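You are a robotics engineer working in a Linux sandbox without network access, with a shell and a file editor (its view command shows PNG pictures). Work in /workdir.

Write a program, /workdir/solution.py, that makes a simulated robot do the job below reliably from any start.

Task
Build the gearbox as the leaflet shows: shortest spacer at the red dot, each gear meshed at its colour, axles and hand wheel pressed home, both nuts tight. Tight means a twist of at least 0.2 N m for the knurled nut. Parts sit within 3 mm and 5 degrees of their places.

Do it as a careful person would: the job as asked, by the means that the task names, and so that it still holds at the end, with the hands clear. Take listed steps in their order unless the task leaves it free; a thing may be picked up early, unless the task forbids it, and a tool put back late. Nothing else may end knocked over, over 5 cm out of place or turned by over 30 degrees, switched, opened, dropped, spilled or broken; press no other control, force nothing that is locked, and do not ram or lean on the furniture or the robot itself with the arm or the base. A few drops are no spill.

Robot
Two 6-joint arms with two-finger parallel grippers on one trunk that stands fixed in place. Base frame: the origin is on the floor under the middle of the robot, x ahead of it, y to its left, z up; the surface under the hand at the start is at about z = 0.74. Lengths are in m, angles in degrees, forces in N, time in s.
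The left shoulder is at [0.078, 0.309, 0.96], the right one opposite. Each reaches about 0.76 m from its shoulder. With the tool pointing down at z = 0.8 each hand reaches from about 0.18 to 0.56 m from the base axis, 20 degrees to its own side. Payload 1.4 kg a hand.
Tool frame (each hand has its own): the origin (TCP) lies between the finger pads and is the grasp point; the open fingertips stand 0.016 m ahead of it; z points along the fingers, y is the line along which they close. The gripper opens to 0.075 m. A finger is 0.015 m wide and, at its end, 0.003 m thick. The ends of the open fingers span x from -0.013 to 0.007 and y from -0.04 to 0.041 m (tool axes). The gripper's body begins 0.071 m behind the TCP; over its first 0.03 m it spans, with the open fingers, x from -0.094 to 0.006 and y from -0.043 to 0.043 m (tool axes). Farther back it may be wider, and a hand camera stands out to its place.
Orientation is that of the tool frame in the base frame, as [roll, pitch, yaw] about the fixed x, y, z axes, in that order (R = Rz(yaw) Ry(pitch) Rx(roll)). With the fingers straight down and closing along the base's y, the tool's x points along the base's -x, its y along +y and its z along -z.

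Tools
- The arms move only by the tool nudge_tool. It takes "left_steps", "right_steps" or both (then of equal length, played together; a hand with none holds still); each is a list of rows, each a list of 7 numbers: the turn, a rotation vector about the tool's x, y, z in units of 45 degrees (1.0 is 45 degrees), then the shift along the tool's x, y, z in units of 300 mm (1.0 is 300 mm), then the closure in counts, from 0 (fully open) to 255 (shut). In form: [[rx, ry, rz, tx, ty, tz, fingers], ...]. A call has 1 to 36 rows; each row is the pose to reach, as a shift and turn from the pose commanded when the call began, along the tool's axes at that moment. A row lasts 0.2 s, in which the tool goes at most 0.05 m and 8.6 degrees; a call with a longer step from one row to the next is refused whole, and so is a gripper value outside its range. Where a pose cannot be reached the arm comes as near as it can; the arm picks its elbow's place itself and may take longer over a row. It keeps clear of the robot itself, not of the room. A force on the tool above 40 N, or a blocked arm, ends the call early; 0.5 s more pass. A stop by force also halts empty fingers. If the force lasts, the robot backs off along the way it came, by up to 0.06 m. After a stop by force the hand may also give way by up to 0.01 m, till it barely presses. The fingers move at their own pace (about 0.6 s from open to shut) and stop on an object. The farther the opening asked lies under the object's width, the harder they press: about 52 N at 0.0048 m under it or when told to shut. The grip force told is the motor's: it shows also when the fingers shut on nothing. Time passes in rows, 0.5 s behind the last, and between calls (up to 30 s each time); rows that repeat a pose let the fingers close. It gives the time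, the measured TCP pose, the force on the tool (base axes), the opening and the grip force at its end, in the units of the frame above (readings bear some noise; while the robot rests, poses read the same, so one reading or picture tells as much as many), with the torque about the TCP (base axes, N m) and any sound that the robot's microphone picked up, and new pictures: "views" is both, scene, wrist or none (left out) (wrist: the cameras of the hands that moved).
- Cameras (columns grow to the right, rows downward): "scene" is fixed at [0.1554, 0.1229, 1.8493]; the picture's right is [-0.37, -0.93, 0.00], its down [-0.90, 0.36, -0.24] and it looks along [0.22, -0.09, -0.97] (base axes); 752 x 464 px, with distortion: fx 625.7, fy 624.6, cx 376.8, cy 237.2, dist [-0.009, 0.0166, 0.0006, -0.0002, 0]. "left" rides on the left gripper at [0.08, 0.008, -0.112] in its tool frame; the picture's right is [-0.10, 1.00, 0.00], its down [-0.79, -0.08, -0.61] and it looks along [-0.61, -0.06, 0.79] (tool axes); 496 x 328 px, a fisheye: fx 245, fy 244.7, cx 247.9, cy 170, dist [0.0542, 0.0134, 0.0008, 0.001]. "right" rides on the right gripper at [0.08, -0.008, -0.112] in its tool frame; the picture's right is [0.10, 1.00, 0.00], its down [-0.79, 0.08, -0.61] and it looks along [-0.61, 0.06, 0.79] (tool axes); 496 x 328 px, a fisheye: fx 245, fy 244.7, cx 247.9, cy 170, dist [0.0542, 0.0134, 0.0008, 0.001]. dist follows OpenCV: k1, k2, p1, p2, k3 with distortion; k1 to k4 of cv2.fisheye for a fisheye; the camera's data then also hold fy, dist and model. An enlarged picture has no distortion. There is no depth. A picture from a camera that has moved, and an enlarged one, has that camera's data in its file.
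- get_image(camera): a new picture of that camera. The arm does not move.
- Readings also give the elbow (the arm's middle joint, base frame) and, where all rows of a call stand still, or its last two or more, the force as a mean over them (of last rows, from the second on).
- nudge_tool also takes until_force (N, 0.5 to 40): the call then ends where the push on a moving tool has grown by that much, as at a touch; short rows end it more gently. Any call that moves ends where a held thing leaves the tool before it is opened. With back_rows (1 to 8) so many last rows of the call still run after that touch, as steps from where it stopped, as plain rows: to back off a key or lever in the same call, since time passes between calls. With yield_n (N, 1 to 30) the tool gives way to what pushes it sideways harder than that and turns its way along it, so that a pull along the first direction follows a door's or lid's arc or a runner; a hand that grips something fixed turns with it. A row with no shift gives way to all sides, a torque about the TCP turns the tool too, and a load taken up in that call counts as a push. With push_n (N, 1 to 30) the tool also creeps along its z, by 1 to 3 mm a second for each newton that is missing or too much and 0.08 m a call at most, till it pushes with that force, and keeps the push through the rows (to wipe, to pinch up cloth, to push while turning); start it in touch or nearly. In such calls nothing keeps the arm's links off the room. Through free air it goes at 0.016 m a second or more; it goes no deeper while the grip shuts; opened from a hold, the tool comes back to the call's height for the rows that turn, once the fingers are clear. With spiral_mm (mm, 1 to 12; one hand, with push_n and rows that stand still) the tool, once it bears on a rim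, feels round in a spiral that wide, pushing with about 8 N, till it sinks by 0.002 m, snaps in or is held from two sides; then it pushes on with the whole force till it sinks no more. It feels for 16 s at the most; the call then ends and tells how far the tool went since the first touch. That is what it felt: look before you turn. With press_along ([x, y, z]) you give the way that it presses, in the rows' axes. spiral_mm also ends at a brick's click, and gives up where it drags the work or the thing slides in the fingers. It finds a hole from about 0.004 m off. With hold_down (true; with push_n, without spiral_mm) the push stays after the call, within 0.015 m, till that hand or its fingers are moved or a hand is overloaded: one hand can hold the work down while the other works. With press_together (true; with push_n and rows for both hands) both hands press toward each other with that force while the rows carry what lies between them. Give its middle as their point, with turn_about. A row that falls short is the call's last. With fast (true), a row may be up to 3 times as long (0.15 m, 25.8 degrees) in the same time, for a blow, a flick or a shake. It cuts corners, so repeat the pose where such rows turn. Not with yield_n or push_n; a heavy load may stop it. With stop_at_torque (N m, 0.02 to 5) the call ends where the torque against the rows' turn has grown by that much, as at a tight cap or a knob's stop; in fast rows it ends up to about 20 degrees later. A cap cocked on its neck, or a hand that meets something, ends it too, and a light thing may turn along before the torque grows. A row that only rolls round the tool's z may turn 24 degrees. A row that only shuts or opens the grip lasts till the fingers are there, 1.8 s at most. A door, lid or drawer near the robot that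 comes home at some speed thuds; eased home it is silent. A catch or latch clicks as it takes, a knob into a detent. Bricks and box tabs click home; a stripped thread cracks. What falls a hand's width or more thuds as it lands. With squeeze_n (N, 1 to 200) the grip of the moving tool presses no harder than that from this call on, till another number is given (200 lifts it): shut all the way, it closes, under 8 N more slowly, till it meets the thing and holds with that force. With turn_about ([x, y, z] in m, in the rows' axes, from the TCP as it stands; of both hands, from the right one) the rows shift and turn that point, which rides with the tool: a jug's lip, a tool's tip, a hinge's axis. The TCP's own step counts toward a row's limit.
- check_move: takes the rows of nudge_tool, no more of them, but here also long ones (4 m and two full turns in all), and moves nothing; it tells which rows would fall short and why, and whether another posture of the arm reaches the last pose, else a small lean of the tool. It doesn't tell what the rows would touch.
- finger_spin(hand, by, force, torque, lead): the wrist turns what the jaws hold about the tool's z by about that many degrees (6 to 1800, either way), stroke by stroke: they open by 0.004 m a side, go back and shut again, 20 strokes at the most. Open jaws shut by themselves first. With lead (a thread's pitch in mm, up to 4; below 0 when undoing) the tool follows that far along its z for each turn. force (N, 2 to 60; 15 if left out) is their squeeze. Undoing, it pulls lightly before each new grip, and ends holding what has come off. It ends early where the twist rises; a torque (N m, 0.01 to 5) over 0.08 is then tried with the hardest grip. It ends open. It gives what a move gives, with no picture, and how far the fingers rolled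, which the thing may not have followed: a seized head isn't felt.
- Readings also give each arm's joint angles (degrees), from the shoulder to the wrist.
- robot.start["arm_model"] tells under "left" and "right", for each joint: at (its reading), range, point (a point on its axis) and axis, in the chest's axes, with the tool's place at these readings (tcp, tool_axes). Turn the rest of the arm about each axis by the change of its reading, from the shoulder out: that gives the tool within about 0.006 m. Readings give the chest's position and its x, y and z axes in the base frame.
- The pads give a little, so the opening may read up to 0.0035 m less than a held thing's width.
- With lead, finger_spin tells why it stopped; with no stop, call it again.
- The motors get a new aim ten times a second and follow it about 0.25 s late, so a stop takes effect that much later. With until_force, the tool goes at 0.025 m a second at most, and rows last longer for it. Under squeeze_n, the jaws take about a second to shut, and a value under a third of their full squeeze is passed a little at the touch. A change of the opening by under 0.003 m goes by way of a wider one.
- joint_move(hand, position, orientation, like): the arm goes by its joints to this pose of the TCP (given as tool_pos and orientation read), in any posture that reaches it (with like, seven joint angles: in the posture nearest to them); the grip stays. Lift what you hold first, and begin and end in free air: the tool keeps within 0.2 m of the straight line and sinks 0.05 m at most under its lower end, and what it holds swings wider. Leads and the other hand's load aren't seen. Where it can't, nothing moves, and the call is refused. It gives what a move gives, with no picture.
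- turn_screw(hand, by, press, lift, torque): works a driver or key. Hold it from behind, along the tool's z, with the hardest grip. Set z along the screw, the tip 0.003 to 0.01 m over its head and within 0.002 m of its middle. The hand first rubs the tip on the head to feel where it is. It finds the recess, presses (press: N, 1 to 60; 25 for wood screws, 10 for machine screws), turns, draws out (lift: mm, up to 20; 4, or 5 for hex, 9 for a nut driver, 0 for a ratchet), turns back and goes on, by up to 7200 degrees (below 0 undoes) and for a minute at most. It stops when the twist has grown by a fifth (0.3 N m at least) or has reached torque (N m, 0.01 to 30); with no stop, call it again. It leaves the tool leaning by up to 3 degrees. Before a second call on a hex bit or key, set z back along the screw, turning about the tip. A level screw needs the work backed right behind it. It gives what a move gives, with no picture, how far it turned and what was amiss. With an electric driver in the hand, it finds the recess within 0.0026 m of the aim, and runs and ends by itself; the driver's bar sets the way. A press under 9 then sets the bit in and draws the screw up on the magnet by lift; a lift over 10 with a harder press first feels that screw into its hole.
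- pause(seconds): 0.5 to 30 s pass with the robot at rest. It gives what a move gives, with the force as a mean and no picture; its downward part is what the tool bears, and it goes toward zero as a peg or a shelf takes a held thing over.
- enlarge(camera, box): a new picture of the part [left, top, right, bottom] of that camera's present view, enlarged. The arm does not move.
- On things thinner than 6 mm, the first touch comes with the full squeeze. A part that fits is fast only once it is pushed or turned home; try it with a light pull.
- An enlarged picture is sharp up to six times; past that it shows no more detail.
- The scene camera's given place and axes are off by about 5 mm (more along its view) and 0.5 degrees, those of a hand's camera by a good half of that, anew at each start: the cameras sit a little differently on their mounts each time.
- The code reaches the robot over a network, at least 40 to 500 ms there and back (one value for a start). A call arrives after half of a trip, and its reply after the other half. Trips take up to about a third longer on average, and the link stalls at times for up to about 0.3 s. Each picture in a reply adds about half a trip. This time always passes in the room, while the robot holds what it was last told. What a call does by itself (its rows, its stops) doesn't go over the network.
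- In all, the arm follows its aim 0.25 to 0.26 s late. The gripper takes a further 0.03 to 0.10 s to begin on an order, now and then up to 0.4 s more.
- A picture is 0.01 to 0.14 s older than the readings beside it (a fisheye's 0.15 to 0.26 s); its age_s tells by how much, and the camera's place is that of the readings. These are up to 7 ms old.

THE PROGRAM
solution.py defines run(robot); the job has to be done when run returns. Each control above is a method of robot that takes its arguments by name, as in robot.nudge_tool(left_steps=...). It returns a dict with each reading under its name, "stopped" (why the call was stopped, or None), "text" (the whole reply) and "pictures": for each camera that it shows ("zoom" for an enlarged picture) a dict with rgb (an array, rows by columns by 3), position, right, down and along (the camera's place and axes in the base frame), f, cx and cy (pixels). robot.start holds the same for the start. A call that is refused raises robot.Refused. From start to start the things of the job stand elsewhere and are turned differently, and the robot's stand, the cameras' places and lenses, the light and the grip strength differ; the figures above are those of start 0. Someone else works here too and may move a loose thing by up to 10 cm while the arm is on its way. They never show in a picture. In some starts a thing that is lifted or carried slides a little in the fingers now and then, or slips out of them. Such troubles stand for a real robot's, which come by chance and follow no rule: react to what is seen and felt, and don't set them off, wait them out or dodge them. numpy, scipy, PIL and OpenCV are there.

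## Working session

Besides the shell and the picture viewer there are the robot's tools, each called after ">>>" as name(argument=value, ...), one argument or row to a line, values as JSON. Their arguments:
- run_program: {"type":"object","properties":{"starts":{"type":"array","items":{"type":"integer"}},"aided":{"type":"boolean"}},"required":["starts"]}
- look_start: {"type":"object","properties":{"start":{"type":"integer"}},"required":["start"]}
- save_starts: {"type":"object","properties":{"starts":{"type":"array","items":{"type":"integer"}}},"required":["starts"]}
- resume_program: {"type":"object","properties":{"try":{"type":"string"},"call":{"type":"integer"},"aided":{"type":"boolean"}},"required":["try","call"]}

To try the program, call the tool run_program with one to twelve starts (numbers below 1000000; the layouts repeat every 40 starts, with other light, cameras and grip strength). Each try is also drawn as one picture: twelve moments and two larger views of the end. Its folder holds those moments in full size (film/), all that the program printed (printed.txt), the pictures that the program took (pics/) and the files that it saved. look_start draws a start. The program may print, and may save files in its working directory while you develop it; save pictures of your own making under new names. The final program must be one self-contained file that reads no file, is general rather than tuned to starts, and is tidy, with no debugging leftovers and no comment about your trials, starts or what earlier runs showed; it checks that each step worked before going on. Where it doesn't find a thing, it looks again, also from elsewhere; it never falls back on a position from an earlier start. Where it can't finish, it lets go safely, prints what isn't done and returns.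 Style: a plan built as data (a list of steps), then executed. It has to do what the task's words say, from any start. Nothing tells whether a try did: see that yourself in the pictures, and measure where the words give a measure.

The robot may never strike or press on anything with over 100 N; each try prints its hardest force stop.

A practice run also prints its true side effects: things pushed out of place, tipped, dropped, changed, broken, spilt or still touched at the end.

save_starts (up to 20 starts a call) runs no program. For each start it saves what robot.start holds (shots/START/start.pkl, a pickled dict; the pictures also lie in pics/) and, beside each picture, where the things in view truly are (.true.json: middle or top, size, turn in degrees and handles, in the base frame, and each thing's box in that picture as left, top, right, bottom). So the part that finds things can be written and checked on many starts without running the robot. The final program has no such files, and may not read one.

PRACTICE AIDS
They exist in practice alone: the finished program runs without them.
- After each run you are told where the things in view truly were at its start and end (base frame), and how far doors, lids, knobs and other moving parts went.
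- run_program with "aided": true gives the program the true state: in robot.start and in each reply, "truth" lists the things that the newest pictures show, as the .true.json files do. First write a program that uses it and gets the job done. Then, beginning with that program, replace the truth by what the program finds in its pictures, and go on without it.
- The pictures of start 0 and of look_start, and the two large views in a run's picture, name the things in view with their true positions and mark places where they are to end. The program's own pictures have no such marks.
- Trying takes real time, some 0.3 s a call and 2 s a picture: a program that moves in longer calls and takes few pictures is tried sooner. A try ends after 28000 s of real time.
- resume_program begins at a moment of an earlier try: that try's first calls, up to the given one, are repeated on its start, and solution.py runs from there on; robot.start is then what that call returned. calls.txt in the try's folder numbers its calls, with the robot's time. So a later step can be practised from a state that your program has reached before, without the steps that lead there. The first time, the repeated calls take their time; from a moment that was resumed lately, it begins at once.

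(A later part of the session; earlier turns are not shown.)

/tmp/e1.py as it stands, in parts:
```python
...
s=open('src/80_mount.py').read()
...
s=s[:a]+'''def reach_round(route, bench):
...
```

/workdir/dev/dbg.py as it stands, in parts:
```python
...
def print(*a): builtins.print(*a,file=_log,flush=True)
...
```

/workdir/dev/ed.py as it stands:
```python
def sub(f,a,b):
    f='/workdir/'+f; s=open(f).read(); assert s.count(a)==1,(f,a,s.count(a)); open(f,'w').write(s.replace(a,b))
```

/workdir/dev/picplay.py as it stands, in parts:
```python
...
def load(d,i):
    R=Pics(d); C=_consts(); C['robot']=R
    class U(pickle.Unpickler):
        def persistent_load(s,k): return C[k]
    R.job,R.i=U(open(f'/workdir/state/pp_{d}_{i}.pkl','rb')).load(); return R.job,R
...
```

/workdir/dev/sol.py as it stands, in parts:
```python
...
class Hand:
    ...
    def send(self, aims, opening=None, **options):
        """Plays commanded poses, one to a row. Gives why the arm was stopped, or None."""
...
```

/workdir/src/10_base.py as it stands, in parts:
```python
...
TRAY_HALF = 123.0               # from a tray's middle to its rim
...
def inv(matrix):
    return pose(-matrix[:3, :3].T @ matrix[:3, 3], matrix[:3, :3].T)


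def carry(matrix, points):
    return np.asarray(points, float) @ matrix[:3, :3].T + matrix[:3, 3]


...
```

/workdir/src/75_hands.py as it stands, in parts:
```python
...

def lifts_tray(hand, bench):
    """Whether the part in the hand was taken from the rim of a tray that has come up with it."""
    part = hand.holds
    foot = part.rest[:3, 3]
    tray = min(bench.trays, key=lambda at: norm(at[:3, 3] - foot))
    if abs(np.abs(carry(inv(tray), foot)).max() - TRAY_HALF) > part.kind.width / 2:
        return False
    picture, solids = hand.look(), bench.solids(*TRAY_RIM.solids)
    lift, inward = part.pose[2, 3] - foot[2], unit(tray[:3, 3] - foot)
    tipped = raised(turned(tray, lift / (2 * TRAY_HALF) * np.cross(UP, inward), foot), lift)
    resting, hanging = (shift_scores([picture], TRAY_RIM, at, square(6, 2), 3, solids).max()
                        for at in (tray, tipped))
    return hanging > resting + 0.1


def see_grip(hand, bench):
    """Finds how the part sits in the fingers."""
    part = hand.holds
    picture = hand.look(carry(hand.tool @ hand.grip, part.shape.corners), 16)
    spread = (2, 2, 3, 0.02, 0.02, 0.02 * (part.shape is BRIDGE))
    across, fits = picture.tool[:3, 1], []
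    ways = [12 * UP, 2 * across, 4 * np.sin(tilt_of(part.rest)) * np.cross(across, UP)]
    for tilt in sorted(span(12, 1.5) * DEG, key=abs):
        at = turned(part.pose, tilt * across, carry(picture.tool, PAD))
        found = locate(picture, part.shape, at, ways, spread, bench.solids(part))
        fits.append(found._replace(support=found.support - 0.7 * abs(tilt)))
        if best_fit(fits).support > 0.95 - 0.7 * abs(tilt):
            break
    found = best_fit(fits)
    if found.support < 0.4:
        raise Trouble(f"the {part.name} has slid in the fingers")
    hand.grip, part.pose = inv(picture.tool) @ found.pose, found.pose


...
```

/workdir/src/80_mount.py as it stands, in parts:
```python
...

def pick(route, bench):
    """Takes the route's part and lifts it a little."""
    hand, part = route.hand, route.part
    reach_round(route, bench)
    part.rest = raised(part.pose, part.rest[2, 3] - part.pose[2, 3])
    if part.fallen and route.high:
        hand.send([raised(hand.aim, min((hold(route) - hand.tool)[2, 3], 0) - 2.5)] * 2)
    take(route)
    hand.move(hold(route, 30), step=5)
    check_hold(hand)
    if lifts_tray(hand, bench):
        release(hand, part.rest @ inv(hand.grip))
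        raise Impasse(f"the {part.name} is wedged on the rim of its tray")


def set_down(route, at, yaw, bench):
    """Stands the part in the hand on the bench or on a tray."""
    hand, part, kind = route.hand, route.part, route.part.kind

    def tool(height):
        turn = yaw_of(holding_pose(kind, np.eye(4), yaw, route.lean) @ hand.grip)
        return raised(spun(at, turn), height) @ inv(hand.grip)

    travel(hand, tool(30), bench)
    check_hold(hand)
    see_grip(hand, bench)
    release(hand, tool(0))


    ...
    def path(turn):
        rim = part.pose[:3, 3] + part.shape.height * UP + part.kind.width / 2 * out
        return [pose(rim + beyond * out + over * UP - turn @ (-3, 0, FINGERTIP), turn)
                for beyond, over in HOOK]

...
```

```bash
cd /workdir && cat src/30_vision.py && grep -n "TRAY" src/*.py
```

```text
# ---------------------------------------------------------------- pictures

# Hue, its half width (degrees) and the least saturation of each paint, with white made neutral.
PAINTS = {"red": (0, 11, 0.5), "orange": (21, 10, 0.6), "brass": (40, 11, 0.58),
          "yellow": (50, 10, 0.6), "green": (125, 30, 0.3), "teal": (183, 17, 0.35),
          "blue": (221, 19, 0.4), "purple": (275, 30, 0.3), "wood": (40, 10, 0.2)}


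def camera_pose(data):
    axes = np.array([data["right"], data["down"], data["along"]], float).T
    return pose(1000 * np.array(data["position"]), rot(rotvec(axes)))


def lens_pixels(lens, points):
    """Pixels of points given in the camera's frame."""
    if lens.get("model") == "fisheye":
        off = np.hypot(points[..., 0], points[..., 1]) + 1e-9
        angle = np.arctan2(off, points[..., 2])
        scale = angle * np.polyval(np.r_[lens["dist"][::-1], 1], angle ** 2) / off
    else:
        scale = 1 / np.maximum(points[..., 2], 1e-3)
    return points[..., :2] * scale[..., None] * (lens["f"], lens.get("fy", lens["f"])) \
        + (lens["cx"], lens["cy"])


def sample(image, pixels):
    """Values of an image at an (n, m, 2) array of pixels."""
    return cv2.remap(image, np.clip(pixels, -9, 9999).astype(np.float32), None, cv2.INTER_LINEAR,
                     borderMode=cv2.BORDER_REPLICATE)


def ramp(values, low, high):
    return np.clip((values - low) / (high - low), 0, 1)


def paint_key(rgb, paint):
    """An image that is about one higher on things of this paint than beside them."""
    rgb = rgb.astype(np.float32)
    if paint == "white":
        return 3 * np.log(rgb.min(2) + 10)
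    if paint == "black":
        return -1.1 * np.log(rgb.max(2) + 8)
    hue, saturation, value = cv2.split(cv2.cvtColor(rgb, cv2.COLOR_RGB2HSV))
    if paint == "grey":
        return ramp(saturation, 0.3, 0.2)
    middle, half, least = PAINTS[paint]
    return ramp(np.abs(wrap(hue - middle, 360)), half + 2, half - 2) \
        * ramp(saturation, least - 0.06, least + 0.06) * ramp(value, 12, 24)


def hidden(eye, points, solids, beyond=-0.8):
    """Which points lie behind any of these (pose, solid) pairs."""
    result = np.zeros(len(points), bool)
    for at, solid in solids:
        back = inv(at)
        result |= solid.blocks(carry(back, eye), carry(back, points), beyond)
    return result


class Picture:
    """A hand camera's picture, with the pose from which it was taken."""

    def __init__(self, data, hand):
        self.lens, self.hand, self.read, self.width = data, hand, hand.read, hand.width
        self.size = np.array(data["rgb"].shape[1::-1])
        self.place()

    @property
    @functools.lru_cache(maxsize=6)
    def rgb(self):
        return cv2.GaussianBlur(self.lens["rgb"].astype(np.float32), (0, 0), 0.7)

    def place(self):
        self.tool = true_tool(self.read, self.hand.foot, self.hand.error)
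        self.camera = self.tool @ self.hand.mount
        self.eye = self.camera[:3, 3]

    def pixels(self, points):
        return lens_pixels(self.lens, carry(inv(self.camera), points))

    def pixel_size(self, point):
        return norm(point - self.eye) / self.lens["f"]

    def shows(self, points, solids=()):
        pixels = self.pixels(points)
        inside = ((pixels > 2) & (pixels < self.size - 3)).all(-1)
        return inside & ~hidden(self.eye, points, hand_solids(self.tool, self.width) + list(solids))

    @functools.lru_cache(maxsize=10)
    def key(self, paint):
        return paint_key(self.rgb / self.hand.white, paint)

    def open_view(self, solids=()):
        """A mask of the pixels that show neither its own hand nor any of the solids."""
        mask = np.ones(self.rgb.shape[:2], np.uint8)
        for at, solid in hand_solids(self.tool, self.width) + list(solids):
            corners = carry(at, solid.corners)
            between = (corners[:, None] + corners).reshape(-1, 3) / 2
            cv2.fillConvexPoly(mask, cv2.convexHull(self.pixels(between).astype(np.int32)), 0)
        return cv2.erode(mask, np.ones((7, 7)), borderValue=0)


# Points of edges, the way each edge runs, the way out of the thing, and whether it is its outline.
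Edges = namedtuple("Edges", "points along outward outline")
Fit = namedtuple("Fit", "pose support information")


def best_fit(fits):
    return max(fits, key=lambda found: found.support)


def joined(pieces):
    return Edges(*(np.concatenate(column) for column in zip(*pieces)))


def chosen(edges, mask):
    return Edges(*(column[mask] for column in edges))


def line_edges(start, end, outward, step=2.0, outline=True):
    start, end = np.asarray(start, float), np.asarray(end, float)
    count = max(1, int(round(norm(end - start) / step)))
    points = start + (np.arange(count)[:, None] + 0.5) / count * (end - start)
    return Edges(points, np.tile(unit(end - start), (count, 1)),
                 np.tile(unit(np.asarray(outward, float)), (count, 1)), np.full(count, outline))


def ring_edges(middle, radius, hole=False, outline=True, arc=(0, 2 * np.pi)):
    count = max(3, int((14 + 2 * radius) * (arc[1] - arc[0]) / (2 * np.pi)))
    out = radial(arc[0] + (np.arange(count) + 0.5) / count * (arc[1] - arc[0]))
    return Edges(middle + radius * out, np.cross(UP, out), -out if hole else out,
                 np.full(count, outline))


def plate_edges(length, width, corner, height, step=4.0):
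    """The rim of a level rectangle with rounded corners."""
    pieces, x, y = [], length / 2, width / 2
    for quarter, (i, j) in enumerate(((1, 1), (-1, 1), (-1, -1), (1, -1))):
        pieces.append(ring_edges((i * (x - corner), j * (y - corner), height), corner,
                                 arc=(quarter * np.pi / 2, (quarter + 1) * np.pi / 2)))
    for s in (-1, 1):
        pieces.append(line_edges((corner - x, s * y, height), (x - corner, s * y, height),
                                 (0, s, 0), step))
        pieces.append(line_edges((s * x, corner - y, height), (s * x, y - corner, height),
                                 (s, 0, 0), step))
    return joined(pieces)


def edges_in_view(picture, shape, at, solids):
    """The shape's edges that the picture shows, their pixels, and their outward normals there."""
    edges = shape.edges(carry(inv(at), picture.eye))
    edges = chosen(edges, picture.shows(carry(at, edges.points), solids))
    pixels, ahead, outside = (picture.pixels(carry(at, edges.points + 0.05 * way))
                              for way in (0, edges.along, edges.outward))
    normals = unit((ahead - pixels)[:, ::-1] * (1, -1))
    normals *= np.where(((outside - pixels) * normals).sum(1) < 0, -1, 1)[:, None]
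    return edges, pixels, normals


def edge_weights(normals):
    """Weights by which the ends of a long thing count nearly as much as its sides."""
    weights = np.exp(8 * (normals @ normals.T - 1)).sum(1) ** -0.8
    return weights / weights.mean()


def contrast(picture, paint, pixels, across):
    """How much each of the pixels looks like the outline of a thing of this paint, up to 1."""
    if paint != "steel":
        key = picture.key(paint)
        return np.clip(sample(key, pixels - across) - sample(key, pixels + across), -1, 1)
    inner, outer, before, after = (np.log(sample(picture.rgb, pixels + side * way) + 10)
                                   for way in (across, across[:, ::-1] * (1, -1))
                                   for side in (-1, 1))
    return np.tanh(3 * norm(inner - outer)) - 0.7 * np.tanh(3 * norm(before - after))


def outline_scores(picture, shape, at, shifts, slack, solids=()):
    """How well the outline shows (up to 1) with the shape shifted by each of `shifts`, and how
    many of its points are in view. An edge counts if it lies within `slack` of its place."""
    edges, _, normals = edges_in_view(picture, shape, at, solids)
    keep = np.flatnonzero(edges.outline)
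    if len(keep) < 6:
        return np.zeros(len(shifts)), 0
    some = keep[np.linspace(0, len(keep) - 1, min(len(keep), 90)).astype(int)]
    points, weights = carry(at, edges.points[some]), edge_weights(normals[some]) / len(some)
    across = max(1.3, slack / picture.pixel_size(at[:3, 3])) * normals[some]
    scores = [contrast(picture, shape.paint, picture.pixels(points + batch), across) @ weights
              for batch in np.array_split(shifts[:, None], 1 + len(shifts) // 500)]
    return np.concatenate(scores), len(keep)


def shift_scores(pictures, shape, at, shifts, slack, solids=()):
    """The outline scores, as a mean over all pictures and all of the shape's cues."""
    total = []
    for cue in shape.cues:
        scores, counts = zip(*(outline_scores(p, cue, at, shifts, slack, solids) for p in pictures))
        if sum(counts):
            total.append(np.average(scores, 0, counts))
    return np.mean(total, 0) if total else np.zeros(len(shifts))


def best_shift(pictures, shape, at, shifts, slack, solids=()):
    """The shifted pose whose outline shows best over all pictures, and its score."""
    scores = shift_scores(pictures, shape, at, shifts, slack, solids)
    return pose(shifts[scores.argmax()]) @ at, scores.max()


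def find_edges(picture, shape, edges, pixels, normals, reach):
    """How far out along its normal each edge is seen (pixels), and whether it is seen at all."""
    steps = span(reach + 1.5, 0.5)
    places = pixels[:, None] + steps[:, None] * normals[:, None]
    colours = sample(picture.rgb, places)
    change = norm(colours[:, 4:] - colours[:, :-4])
    strength = change / (colours[:, 2:-2].max(2) + 25)
    if shape.paint != "steel":
        key = sample(picture.key(shape.paint), places[:, :-4] - 1.5 * normals[:, None]) \
            - sample(picture.key(shape.paint), places[:, 4:] + 1.5 * normals[:, None])
        strength *= np.where(edges.outline[:, None], ramp(key, 0, 0.3), 1)
    peak = (change[:, 1:-1] >= change[:, :-2]) & (change[:, 1:-1] > change[:, 2:])
    merit = peak * np.tanh(strength[:, 1:-1] / 0.25) * (1 - 0.4 * (steps[3:-3] / reach) ** 2)
    row, best = np.arange(len(pixels)), merit.argmax(1) + 1
    before, here, after = (change[row, best + i] for i in (-1, 0, 1))
    between = np.clip(0.5 * (before - after) / np.minimum(before - 2 * here + after, -1e-6), -1, 1)
    return steps[2:-2][best] + 0.5 * between, peak[row, best - 1] & (strength[row, best] > 0.07)


def fit(pictures, shape, at, spread, reaches, solids=(), start=None, trust=1.0):
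    """Fits the shape's pose to its edges, beginning at `start`. `spread` says how far from `at` it
    may lie, along and about its own axes, and `reaches` how far edges are sought in each round.
    The support is the share of the edges in view that were found."""
    size = 6 + 2 * len(pictures)
    weak = np.r_[spread, [0.3 if len(pictures) > 1 else 1e-4] * (size - 6)]
    prior = np.diag(1 / np.maximum(weak, 1e-6) ** 2)
    state = np.zeros(size)
    if start is not None:
        state[:6] = untwist(inv(at) @ start)
    for reach in reaches:
        now, columns, total = at @ twist(state[:6]), [], 0
        for i, picture in enumerate(pictures):
            edges, pixels, normals = edges_in_view(picture, shape, now, solids)
            if len(pixels) < 4:
                continue
            grain, own = picture.pixel_size(now[:3, 3]), slice(6 + 2 * i, 8 + 2 * i)
            width = max(2.0, reach / grain)
            miss, seen = find_edges(picture, shape, edges, pixels + state[own] / grain, normals,
                                    width)
            row = np.zeros((len(pixels), size))
            row[:, own] = normals / grain
            for j, nudge in enumerate(1e-4 * np.eye(6)):
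                moved = picture.pixels(carry(at @ twist(state[:6] + nudge), edges.points))
                row[:, j] = ((moved - pixels) * normals).sum(1) / 1e-4
            columns.append((row[seen], miss[seen], np.full(seen.sum(), width / 4),
                            edge_weights(normals)[seen]))
            total += len(pixels)
        if total < 10:
            return Fit(at, 0.0, np.zeros((6, 6)))
        rows, misses, grains, shares = (np.concatenate(column) for column in zip(*columns))
        change = np.zeros(size)
        for soft in (4, 2, 1.5, 1, 1, 1):
            weights = trust / ((soft * grains) ** 2 + (misses - rows @ change) ** 2)
            information = rows.T @ (weights[:, None] * rows)
            change = np.linalg.solve(information + prior,
                                     rows.T @ (weights * misses) - prior @ state)
        state += change
    support = shares[np.abs(misses - rows @ change) < 2 * grains].sum() / total
    return Fit(at @ twist(state[:6]), support, information[:6, :6])


src/10_base.py:20:TRAY = 744.0
src/10_base.py:21:TRAY_HALF = 123.0               # from a tray's middle to its rim
src/40_shapes.py:169:SOCKETS = grid((81,), (-87.5, -32.5, 22.5, 77.5), (TRAY - TABLE,))
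src/40_shapes.py:170:TRAY_RIM = Shape("grey", [block((-125, 125), (-125, 125), (0, TRAY - TABLE))]
src/40_shapes.py:172:FLOORS = (BASE.solids[0], TRAY_RIM.solids[0])
src/65_search.py:103:        on_tray = any(np.abs(carry(inv(tray), (*place[:2], TABLE))).max() < TRAY_HALF
src/65_search.py:105:        return upright(*place[:2], TRAY if on_tray else TABLE, yaw)
src/65_search.py:164:        self.trays = [fit(sorted(pictures, key=lambda p: norm(p.eye - at[:3, 3]))[:10], TRAY_RIM,
src/65_search.py:166:                      for at in map_match(colours, TRAY_RIM, span(20, 2) * DEG, 2)]
src/65_search.py:171:            self.fixtures += [(tray, solid) for solid in TRAY_RIM.solids + rack]
src/65_search.py:205:        colours = bench_map(pictures, TRAY + 3)
src/75_hands.py:125:    if abs(np.abs(carry(inv(tray), foot)).max() - TRAY_HALF) > part.kind.width / 2:
src/75_hands.py:127:    picture, solids = hand.look(), bench.solids(*TRAY_RIM.solids)
src/75_hands.py:129:    tipped = raised(turned(tray, lift / (2 * TRAY_HALF) * np.cross(UP, inward), foot), lift)
src/75_hands.py:130:    resting, hanging = (shift_scores([picture], TRAY_RIM, at, square(6, 2), 3, solids).max()
src/77_stray.py:40:        key, mask = stray_key(picture, paint, np.r_[near[:2], TRAY], bench), picture.open_view()
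src/77_stray.py:80:            - 0.001 * np.maximum(foot - TRAY, 0) - 0.02 * np.maximum(TABLE - 2 - foot, 0)
```

```bash
cd /workdir && cat > /tmp/lift.py <<'E'
import pickle,glob,numpy as np
out=[]
for p in sorted(glob.glob('/workdir/runs/0[234]*/calls.pkl'))[-30:]:
    f=open(p,'rb'); pickle.load(f); prev=None; row=[]
    while True:
        try: name,k,r=pickle.load(f)
        except Exception: break
        if name!='nudge_tool' or isinstance(r,str): prev=None if name=='nudge_tool' else prev; continue
        h='left' if 'left_steps' in k else 'right'; s=k[h+'_steps']
        if prev and len(s) in (6,7,8) and r[h+'_tool_pos'][2]-prev[2]>0.012: row.append(r[h+'_ft_force'][2])
        prev=r[h+'_tool_pos'] if len(s)==1 and s[0][6]>250 else None
    print(p.split('/')[-2],row)
E
python3 /tmp/lift.py
```

```text
033_start162 [-2.9, -2.0, -2.3, -1.7, -1.4, -1.3, -1.2, -1.0, -1.3, -1.1, -1.5, -2.3, -1.7, -1.8, -1.9, -1.9, -1.1, -1.6]
033_start163 [-2.1, -1.2, -2.4, -2.5, -1.9, -1.7, -0.5, -1.5, -1.9, -2.2, -2.3, -1.6, -1.5, -2.2, -1.7, -1.0, -1.7, -2.1]
033_start165 [-2.5, -1.6, -2.3, -1.9, -1.2, -0.1, -2.2, -1.5, -1.2, -2.3, -2.0, -1.3, -2.0, -1.4, -1.5, -2.0, -1.9, -1.7, -2.1]
033_start166 [-2.4, -1.8, -1.9, -1.4, -1.0, -2.1, -0.9, -1.5, -3.1, -2.3, -1.7, -1.7, -1.3, -1.0, -2.3, -2.1, -2.3, -0.9]
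033_start167 [-1.1, -1.0, -2.0, -2.0, -1.4, -2.3, -1.3, -1.0, -2.0, -2.5, -2.3, -1.9, -0.2, -1.7, -1.5, -2.2, -3.3, -2.1]
033_start168 [-2.2, -2.0, -1.5, -2.4, -1.1, -2.4, -0.4, -2.1, -2.4, -2.1, -0.6, -2.6, -2.3, -1.7, -2.1, -2.5, -1.5, -3.0]
033_start172 [-1.5, -2.6, -1.4, -2.6, -1.8, -1.9, -1.3, -1.4, -1.2, -1.8, -0.6, -1.9, -1.1, -0.9, -2.4, -1.7, -2.3, -1.7]
033_start174 [-1.0, -2.2, -1.3, -1.8, -1.5, -0.3, -1.8, -1.7, -2.6, -3.4, -2.2, -2.0, -2.0, -2.1, -1.4, -2.1, -2.6, -2.4]
033_start176 [-1.6, -2.0, -2.5, -2.0, -1.7, -2.2, -2.2, -1.3, -1.8, -1.2, -2.4, -1.7, -2.4, -2.2, -2.1, -1.2, -3.0, -2.1]
033_start178 [-2.0, -1.5, -1.0, -2.1, -0.7, -1.5, -0.6, -1.5, -1.5, -0.7, -2.1, -1.3, -0.9, -0.8, -2.5, -1.8, -1.9, -2.0]
033_start179 [-1.8, -1.5, -1.3, -2.1, -1.3, -1.2, -1.6, -2.1, -2.4, -1.1, -1.8, -1.5, -1.4, -1.8, -3.3, -2.1, -1.1, -3.0]
037_start200 [-1.4, -1.6, -0.6, -1.7, -1.7, -1.3, -0.9, -0.9, -2.2, -0.7, -1.1, -1.4, -1.9, -0.5, -1.1, -3.0, -1.3, -1.7]
037_start204 [-1.4, -1.3, -1.3, -1.2, -1.7, -0.5, -2.1, -2.1, -1.7, -1.9, -0.8, -1.2, -1.5, -2.5, -1.9, -0.7, -1.7, -1.1]
037_start209 [-1.7, -1.7, -0.8, -1.4, -0.9, -1.5, -1.8, -2.6, -0.6, -2.3, -2.2, -1.5, -0.5, -1.8, -1.0, -2.1, -1.9, -1.5]
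037_start210 [-1.9, -3.1, -1.9, -1.4, -2.7, -1.8, -1.6, -1.4, -2.0, -2.2, -1.1, -2.0, -2.5, -0.6, -2.1, -2.6, -2.1, -1.5]
037_start211 [-2.3, -1.9, -1.8, -1.1, -1.7, -1.3, -1.4, -1.9, -1.3, -1.7, -1.4, -1.6, -1.1, -1.7, -1.6, -1.1, -2.7, -3.2]
037_start213 [-1.3, -2.0, -1.8, -1.0, -1.4, -0.2, -2.3, -0.5]
037_start215 [-2.6, -0.2, -1.3, -2.0, -0.6, -0.2, -1.7, -2.1, -1.5, -2.5, -1.5, -2.1, -2.0, -0.4, -2.7, -1.7, -2.9, -2.2]
037_start217 [-1.3, -2.3, -1.7, -2.6, -1.6, -2.7, -1.3, -2.2, -1.9, -1.5, -1.8, -1.1, -1.3, -1.5, -2.7, -1.1, -3.0, -1.7, -2.1]
037_start64 [-2.1, -1.5, -1.6, -2.4, -1.8, -1.7, -0.9, -0.9, -0.6, -0.6, -2.1, -2.2, -2.3, -1.7, -1.7, -2.5, -1.5, -1.7]
037_start65 [-0.9, -2.1, -2.0, -1.0, -1.1, -1.2, -2.1, -2.1, -3.3, -1.9, -1.2, -2.3, -1.7, -2.9, -2.3, -2.2, -1.6, -2.5]
037_start67 [-2.0, -2.2, -1.1, -1.7, -2.4, -1.5, -1.9, -1.8, -2.5, -1.6, -1.8, -2.8, -1.3, -1.2, -2.1, -1.5, -1.1, -1.8, -2.8]
037_start71 [-1.7, -1.3, -1.6, -0.8, -1.6, -1.9, -1.0, -1.8, -2.4, -0.4, -1.9, -1.7, -1.4, -1.6, -2.7, -1.1, -0.4, -1.4, -2.0]
043_start73 [-1.1]
043_start76 [-1.3, -1.5, -2.8]
043_start77 [-2.3, -1.2]
043_start78 [-1.7, -2.4, -1.1]
043_start79 []
044_start79 []
045_start79 [-5.1, -6.1, -5.5]
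```

```bash
cd /workdir && cat > /tmp/e.py <<'E'
import sys; sys.path.insert(0,'dev')
from ed import sub
s=open('src/75_hands.py').read()
a=s.index('def lifts_tray'); b=s.index('def see_grip')
open('src/75_hands.py','w').write(s[:a]+s[b:])
sub('src/80_mount.py','''def pick(route, bench):''','''def lifts_tray(hand, bench):
    """Whether the part in the hand was taken from a tray's rim, and weighs as if the tray hung on."""
    part = hand.holds
    off = [np.abs(carry(inv(tray), part.rest[:3, 3])).max() - TRAY_HALF for tray in bench.trays]
    if np.abs(off).min() > part.kind.width / 2:
        return False
    hand.send([hand.aim] * 5)
    return hand.force[2] < -3.8


def pick(route, bench):''')
sub('src/80_mount.py','''    hand, part, kind = route.hand, route.part, route.part.kind

    def tool(height):''','''    hand, kind = route.hand, route.part.kind

    def tool(height):''')
sub('src/80_mount.py','''was taken from a tray's rim, and weighs as if the tray hung on."""''','''comes from a tray's rim, and weighs as if the tray hung on."""''')
E
python3 /tmp/e.py; awk 'length>100' src/*.py; python3 dev/unused.py; python3 dev/build.py; python3 dev/build.py rec.py dbg.py x_full.py; cat dev/rec.py dev/dbg.py
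```

```text
unused local set_down ['part']
unused local all_edges ['eye']
no doc: ['run', 'note', 'all_edges', 'rated', 'mount', 'screw', 'carry_out', 'fit_near']
import pickle, time
class Recorder:
    def __init__(s,robot):
        s.robot=robot; s.start=robot.start; s.Refused=robot.Refused; s.f=open('calls.pkl','wb'); s.n=0; s.truth=robot.start.get('truth')
        pickle.dump(robot.start,s.f)
    def __getattr__(s,name):
        def call(**k):
            s.n+=1
            try: r=getattr(s.robot,name)(**k)
            except s.Refused as e:
                pickle.dump((name,k,str(e)),s.f); s.f.flush(); raise
            pickle.dump((name,k,r),s.f); s.f.flush(); s.truth=r.get('truth',s.truth); return r
        return call
import sys; sys.path.insert(0,'/workdir/dev')
import viz, builtins, traceback
from PIL import Image as _I
_n=[0]; _log=open('log.txt','w')
def print(*a): builtins.print(*a,file=_log,flush=True)
def SN(shape): return next((k for k,v in KINDS.items() if v.shape is shape),None) or next((k for k,v in globals().items() if v is shape),'?')
def show(p,shape,f,solids):
    im=viz.overlay(globals(),p,[(shape,f.pose,solids)],25,gain=1.4); im=cv2.resize(im,(500,500),interpolation=cv2.INTER_AREA)
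    cv2.putText(im,f'{_n[0]} c{p.hand.robot.n} {f.support:.2f}',(3,22),0,.8,(255,0,255),2); _I.fromarray(im).save(f'v{_n[0]:03d}.jpg',quality=88); _n[0]+=1
def P6(m): t=untwist(m); return np.r_[t[:3],t[3:]/DEG]
def F(v): return '['+' '.join('%.1f'%x for x in np.ravel(v))+']'
_loc=open('locate.pkl','wb'); _locate=locate
def locate(p,shape,at,ways,spread,solids):
    f=_locate(p,shape,at,ways,spread,solids); who=sys._getframe(1).f_code.co_name.replace('<genexpr>','see_loose')
    near=[(a,s.corners) for a,s in solids if norm(a[:2,3]-at[:2,3])<200]
    pickle.dump((_n[0],who,p.hand.robot.n,p.hand.name,p.hand.error,p.hand.white,p.read,p.width,SN(shape),at,ways,spread,near,f.pose,f.support),_loc); _loc.flush()
    print(f'   v{_n[0]} {who} {SN(shape)} {f.support:.2f}',F(f.pose[:3,3]-at[:3,3]),F(rotvec(f.pose@inv(at))/DEG)); show(p,shape,f,solids); return f
_fit=fit; _last=[]
def fit(pictures,shape,at,spread,reaches,solids=(),*a,**k):
    f=_fit(pictures,shape,at,spread,reaches,solids,*a,**k)
    if shape in BASE_LOOKS: _last.append((f,pictures[0],shape,at,spread,solids))
    return f
def _logged(fn,who):
    def g(hand,bench):
        _last.clear()
        try: fn(hand,bench)
        finally:
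            f,p,shape,at,spread,solids=max(_last,key=lambda l:l[0].support); near=[(a,s.corners) for a,s in solids if norm(a[:2,3]-at[:2,3])<200]
            pickle.dump((_n[0],who,p.hand.robot.n,p.hand.name,p.hand.error,p.hand.white,p.read,p.width,'BASE',at,None,spread,near,f.pose,f.support),_loc)
            print(f'   v{_n[0]} {who} {f.support:.2f}',F(f.pose[:3,3]-at[:3,3]),F(rotvec(f.pose@inv(at))/DEG),len(_last)); show(p,shape,f,solids)
    return g
see_base=_logged(see_base,'base'); follow_base=_logged(follow_base,'follow_base')
def TR(robot,name,near):
    c=[t for t in robot.truth or [] if name in t['name']]
    if not c: return None
    t=min(c,key=lambda t:norm(1000*np.array(t['centre'][:2])-near[:2,3])); return 'T'+str([round(1000*v) for v in t['centre'][:2]+t['foot_top_z']]+[t['tilt'],t['yaw']])
def extra(r): return [l for l in r['text'].split('\n') if not l.startswith(('left_','right_','chest','time','left j','right j'))]
NM={'12 mm spacer':'shortest spacer','24 mm spacer':'short spacer','36 mm spacer':'long spacer','48 mm spacer':'longest spacer'}
def TP(robot,part): return TR(robot,NM.get(part.name,part.name.replace(' gear',' gearbox gear')),part.pose)
def OFF(s): return F(rot(-s.hand.bearing(s.seat[:3,3])*UP)@s.seat[:3,:3]@s.offset[:3,3])+(F(rotvec(s.offset)/DEG) if s.part.shape is BRIDGE else '')
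_go=Mounting.go
def go(s,*h,**k):
    try: _go(s,*h,**k)
    finally: print(f'  c{s.hand.robot.n} go',F(h),'off',OFF(s),'F',F(s.hand.force),s.hand.reply['stopped'] or '',*extra(s.hand.reply))
Mounting.go=go

def _consts():
    G=globals(); d={k:v for k,v in G.items() if isinstance(v,(type,Shape)) and not k.startswith('_')}
    for k,v in KINDS.items(): d['K'+k]=v; d['S'+k]=v.shape
    return d
def checkpoint(job,robot,i):
    ids={id(v):k for k,v in _consts().items()}; ids[id(robot)]='robot'
    class P(pickle.Pickler):
        def persistent_id(s,o): return ids.get(id(o))
    with open(f'ck{i}.pkl','wb') as f: P(f).dump((job,robot.n))
def restore(d,i,robot):
    C=_consts(); C['robot']=robot
    class U(pickle.Unpickler):
        def persistent_load(s,k): return C[k]
    job,robot.n=U(open(f'/workdir/runs/{d}/ck{i}.pkl','rb')).load(); return job
_tt=Screwing.turn_to
def tt(s,*a,**k):
    r=_tt(s,*a,**k); h=s.hand
    if 'stop_at_torque' in k: print(f'  c{h.robot.n} stroke {h.name} %.0f yaw %.0f'%(s.lean/DEG,(s.yaw-s.middle)/DEG),'w %.1f'%h.width,'off',F(h.tool[:3,3]-s.hold(s.yaw)[:3,3]),'F',F(h.force),'M',h.reply[h.name+'_moment'][2],*[e[:50] for e in extra(h.reply)])
    return r
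Screwing.turn_to=tt
_pick=pick
def pick(r,b):
    print(f' c{r.hand.robot.n} pick',r.part.name,F(r.part.pose[:2,3]),r.hand.name,'cost %.1f lean %.0f yaws %.0f %.0f drop %d high %d'%(r.cost,r.lean/DEG,r.pick_yaw/DEG,r.place_yaw/DEG,r.drop,r.high)); _pick(r,b); print('  width %.1f'%r.hand.width)
_examine=examine
def examine(pictures,name,place,bench):
    robot=pictures[0].hand.robot; checkpoint(_job[0],robot,f'e{robot.n}'); part=_examine(pictures,name,place,bench)
    pickle.dump((name,place,[(p.hand.name,p.lens,p.width) for p in pictures],robot.truth),open(f'ex{robot.n}.pkl','wb'))
    print(f' c{robot.n} EXAMINE',name,F(place),part and (F(carry(part.pose,part.shape.middle)),'tilt %.0f'%(tilt_of(part.pose)/DEG),'over'*(part.kind is not KINDS[name])),TP(robot,part or Part(name,pose(place))))
    viz.grid([viz.overlay(globals(),p,[(part.shape,part.pose,bench.solids())] if part else [],30,1,1.3) for p in pictures],4,f'ex{robot.n}.jpg',240); return part
_job=[None]; _init=Job.__init__
def init(s,r): _init(s,r); _job[0]=s
Job.__init__=init
_carry_out=Job.carry_out
def carry_out(job,step):
    robot=job.hands[0].robot; i=PLAN.index(step); checkpoint(job,robot,i)
    print(f'== step {i} call {robot.n} t {max(h.reply["time"] for h in job.hands)} real {time.time()-_t0:.0f}',step.part)
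    _carry_out(job,step); print(' RESULT',TP(robot,job.bench.mounted(step)),'base',TR(robot,'base',job.bench.base))
Job.carry_out=carry_out; _t0=time.time()
_enter=Mounting.enter
def enter(s):
    r=_enter(s); print('  TAP',r,'aside',F(s.aside[:2]),'sway',F(s.sway[:2]),'h %.1f'%(s.height-s.entry)); return r
Mounting.enter=enter
_weed=Calibration.weed
def weed(s):
    print('weed',F([norm(m.miss(s.state)) for m in s.measurements])); _weed(s)
Calibration.weed=weed
_call=Hand.call
def call(s,control,**k):
    r=_call(s,control,**k)
    if control=='check_move' and 'short' in r['text']: print(f'  c{s.robot.n} CHECK',s.name,r['text'][:160].replace('\n',' '))
    if control=='nudge_tool' and 'stop_at_torque' not in k and (r['stopped'] or 'out of reach' in r['text']): print(f'  c{s.robot.n} SHORT',s.name,F(1000*np.array(r[s.name+'_tool_pos'])),[f.name for f in traceback.extract_stack()[-6:-2]],*[e[:150] for e in extra(r)])
    return r
Hand.call=call
```

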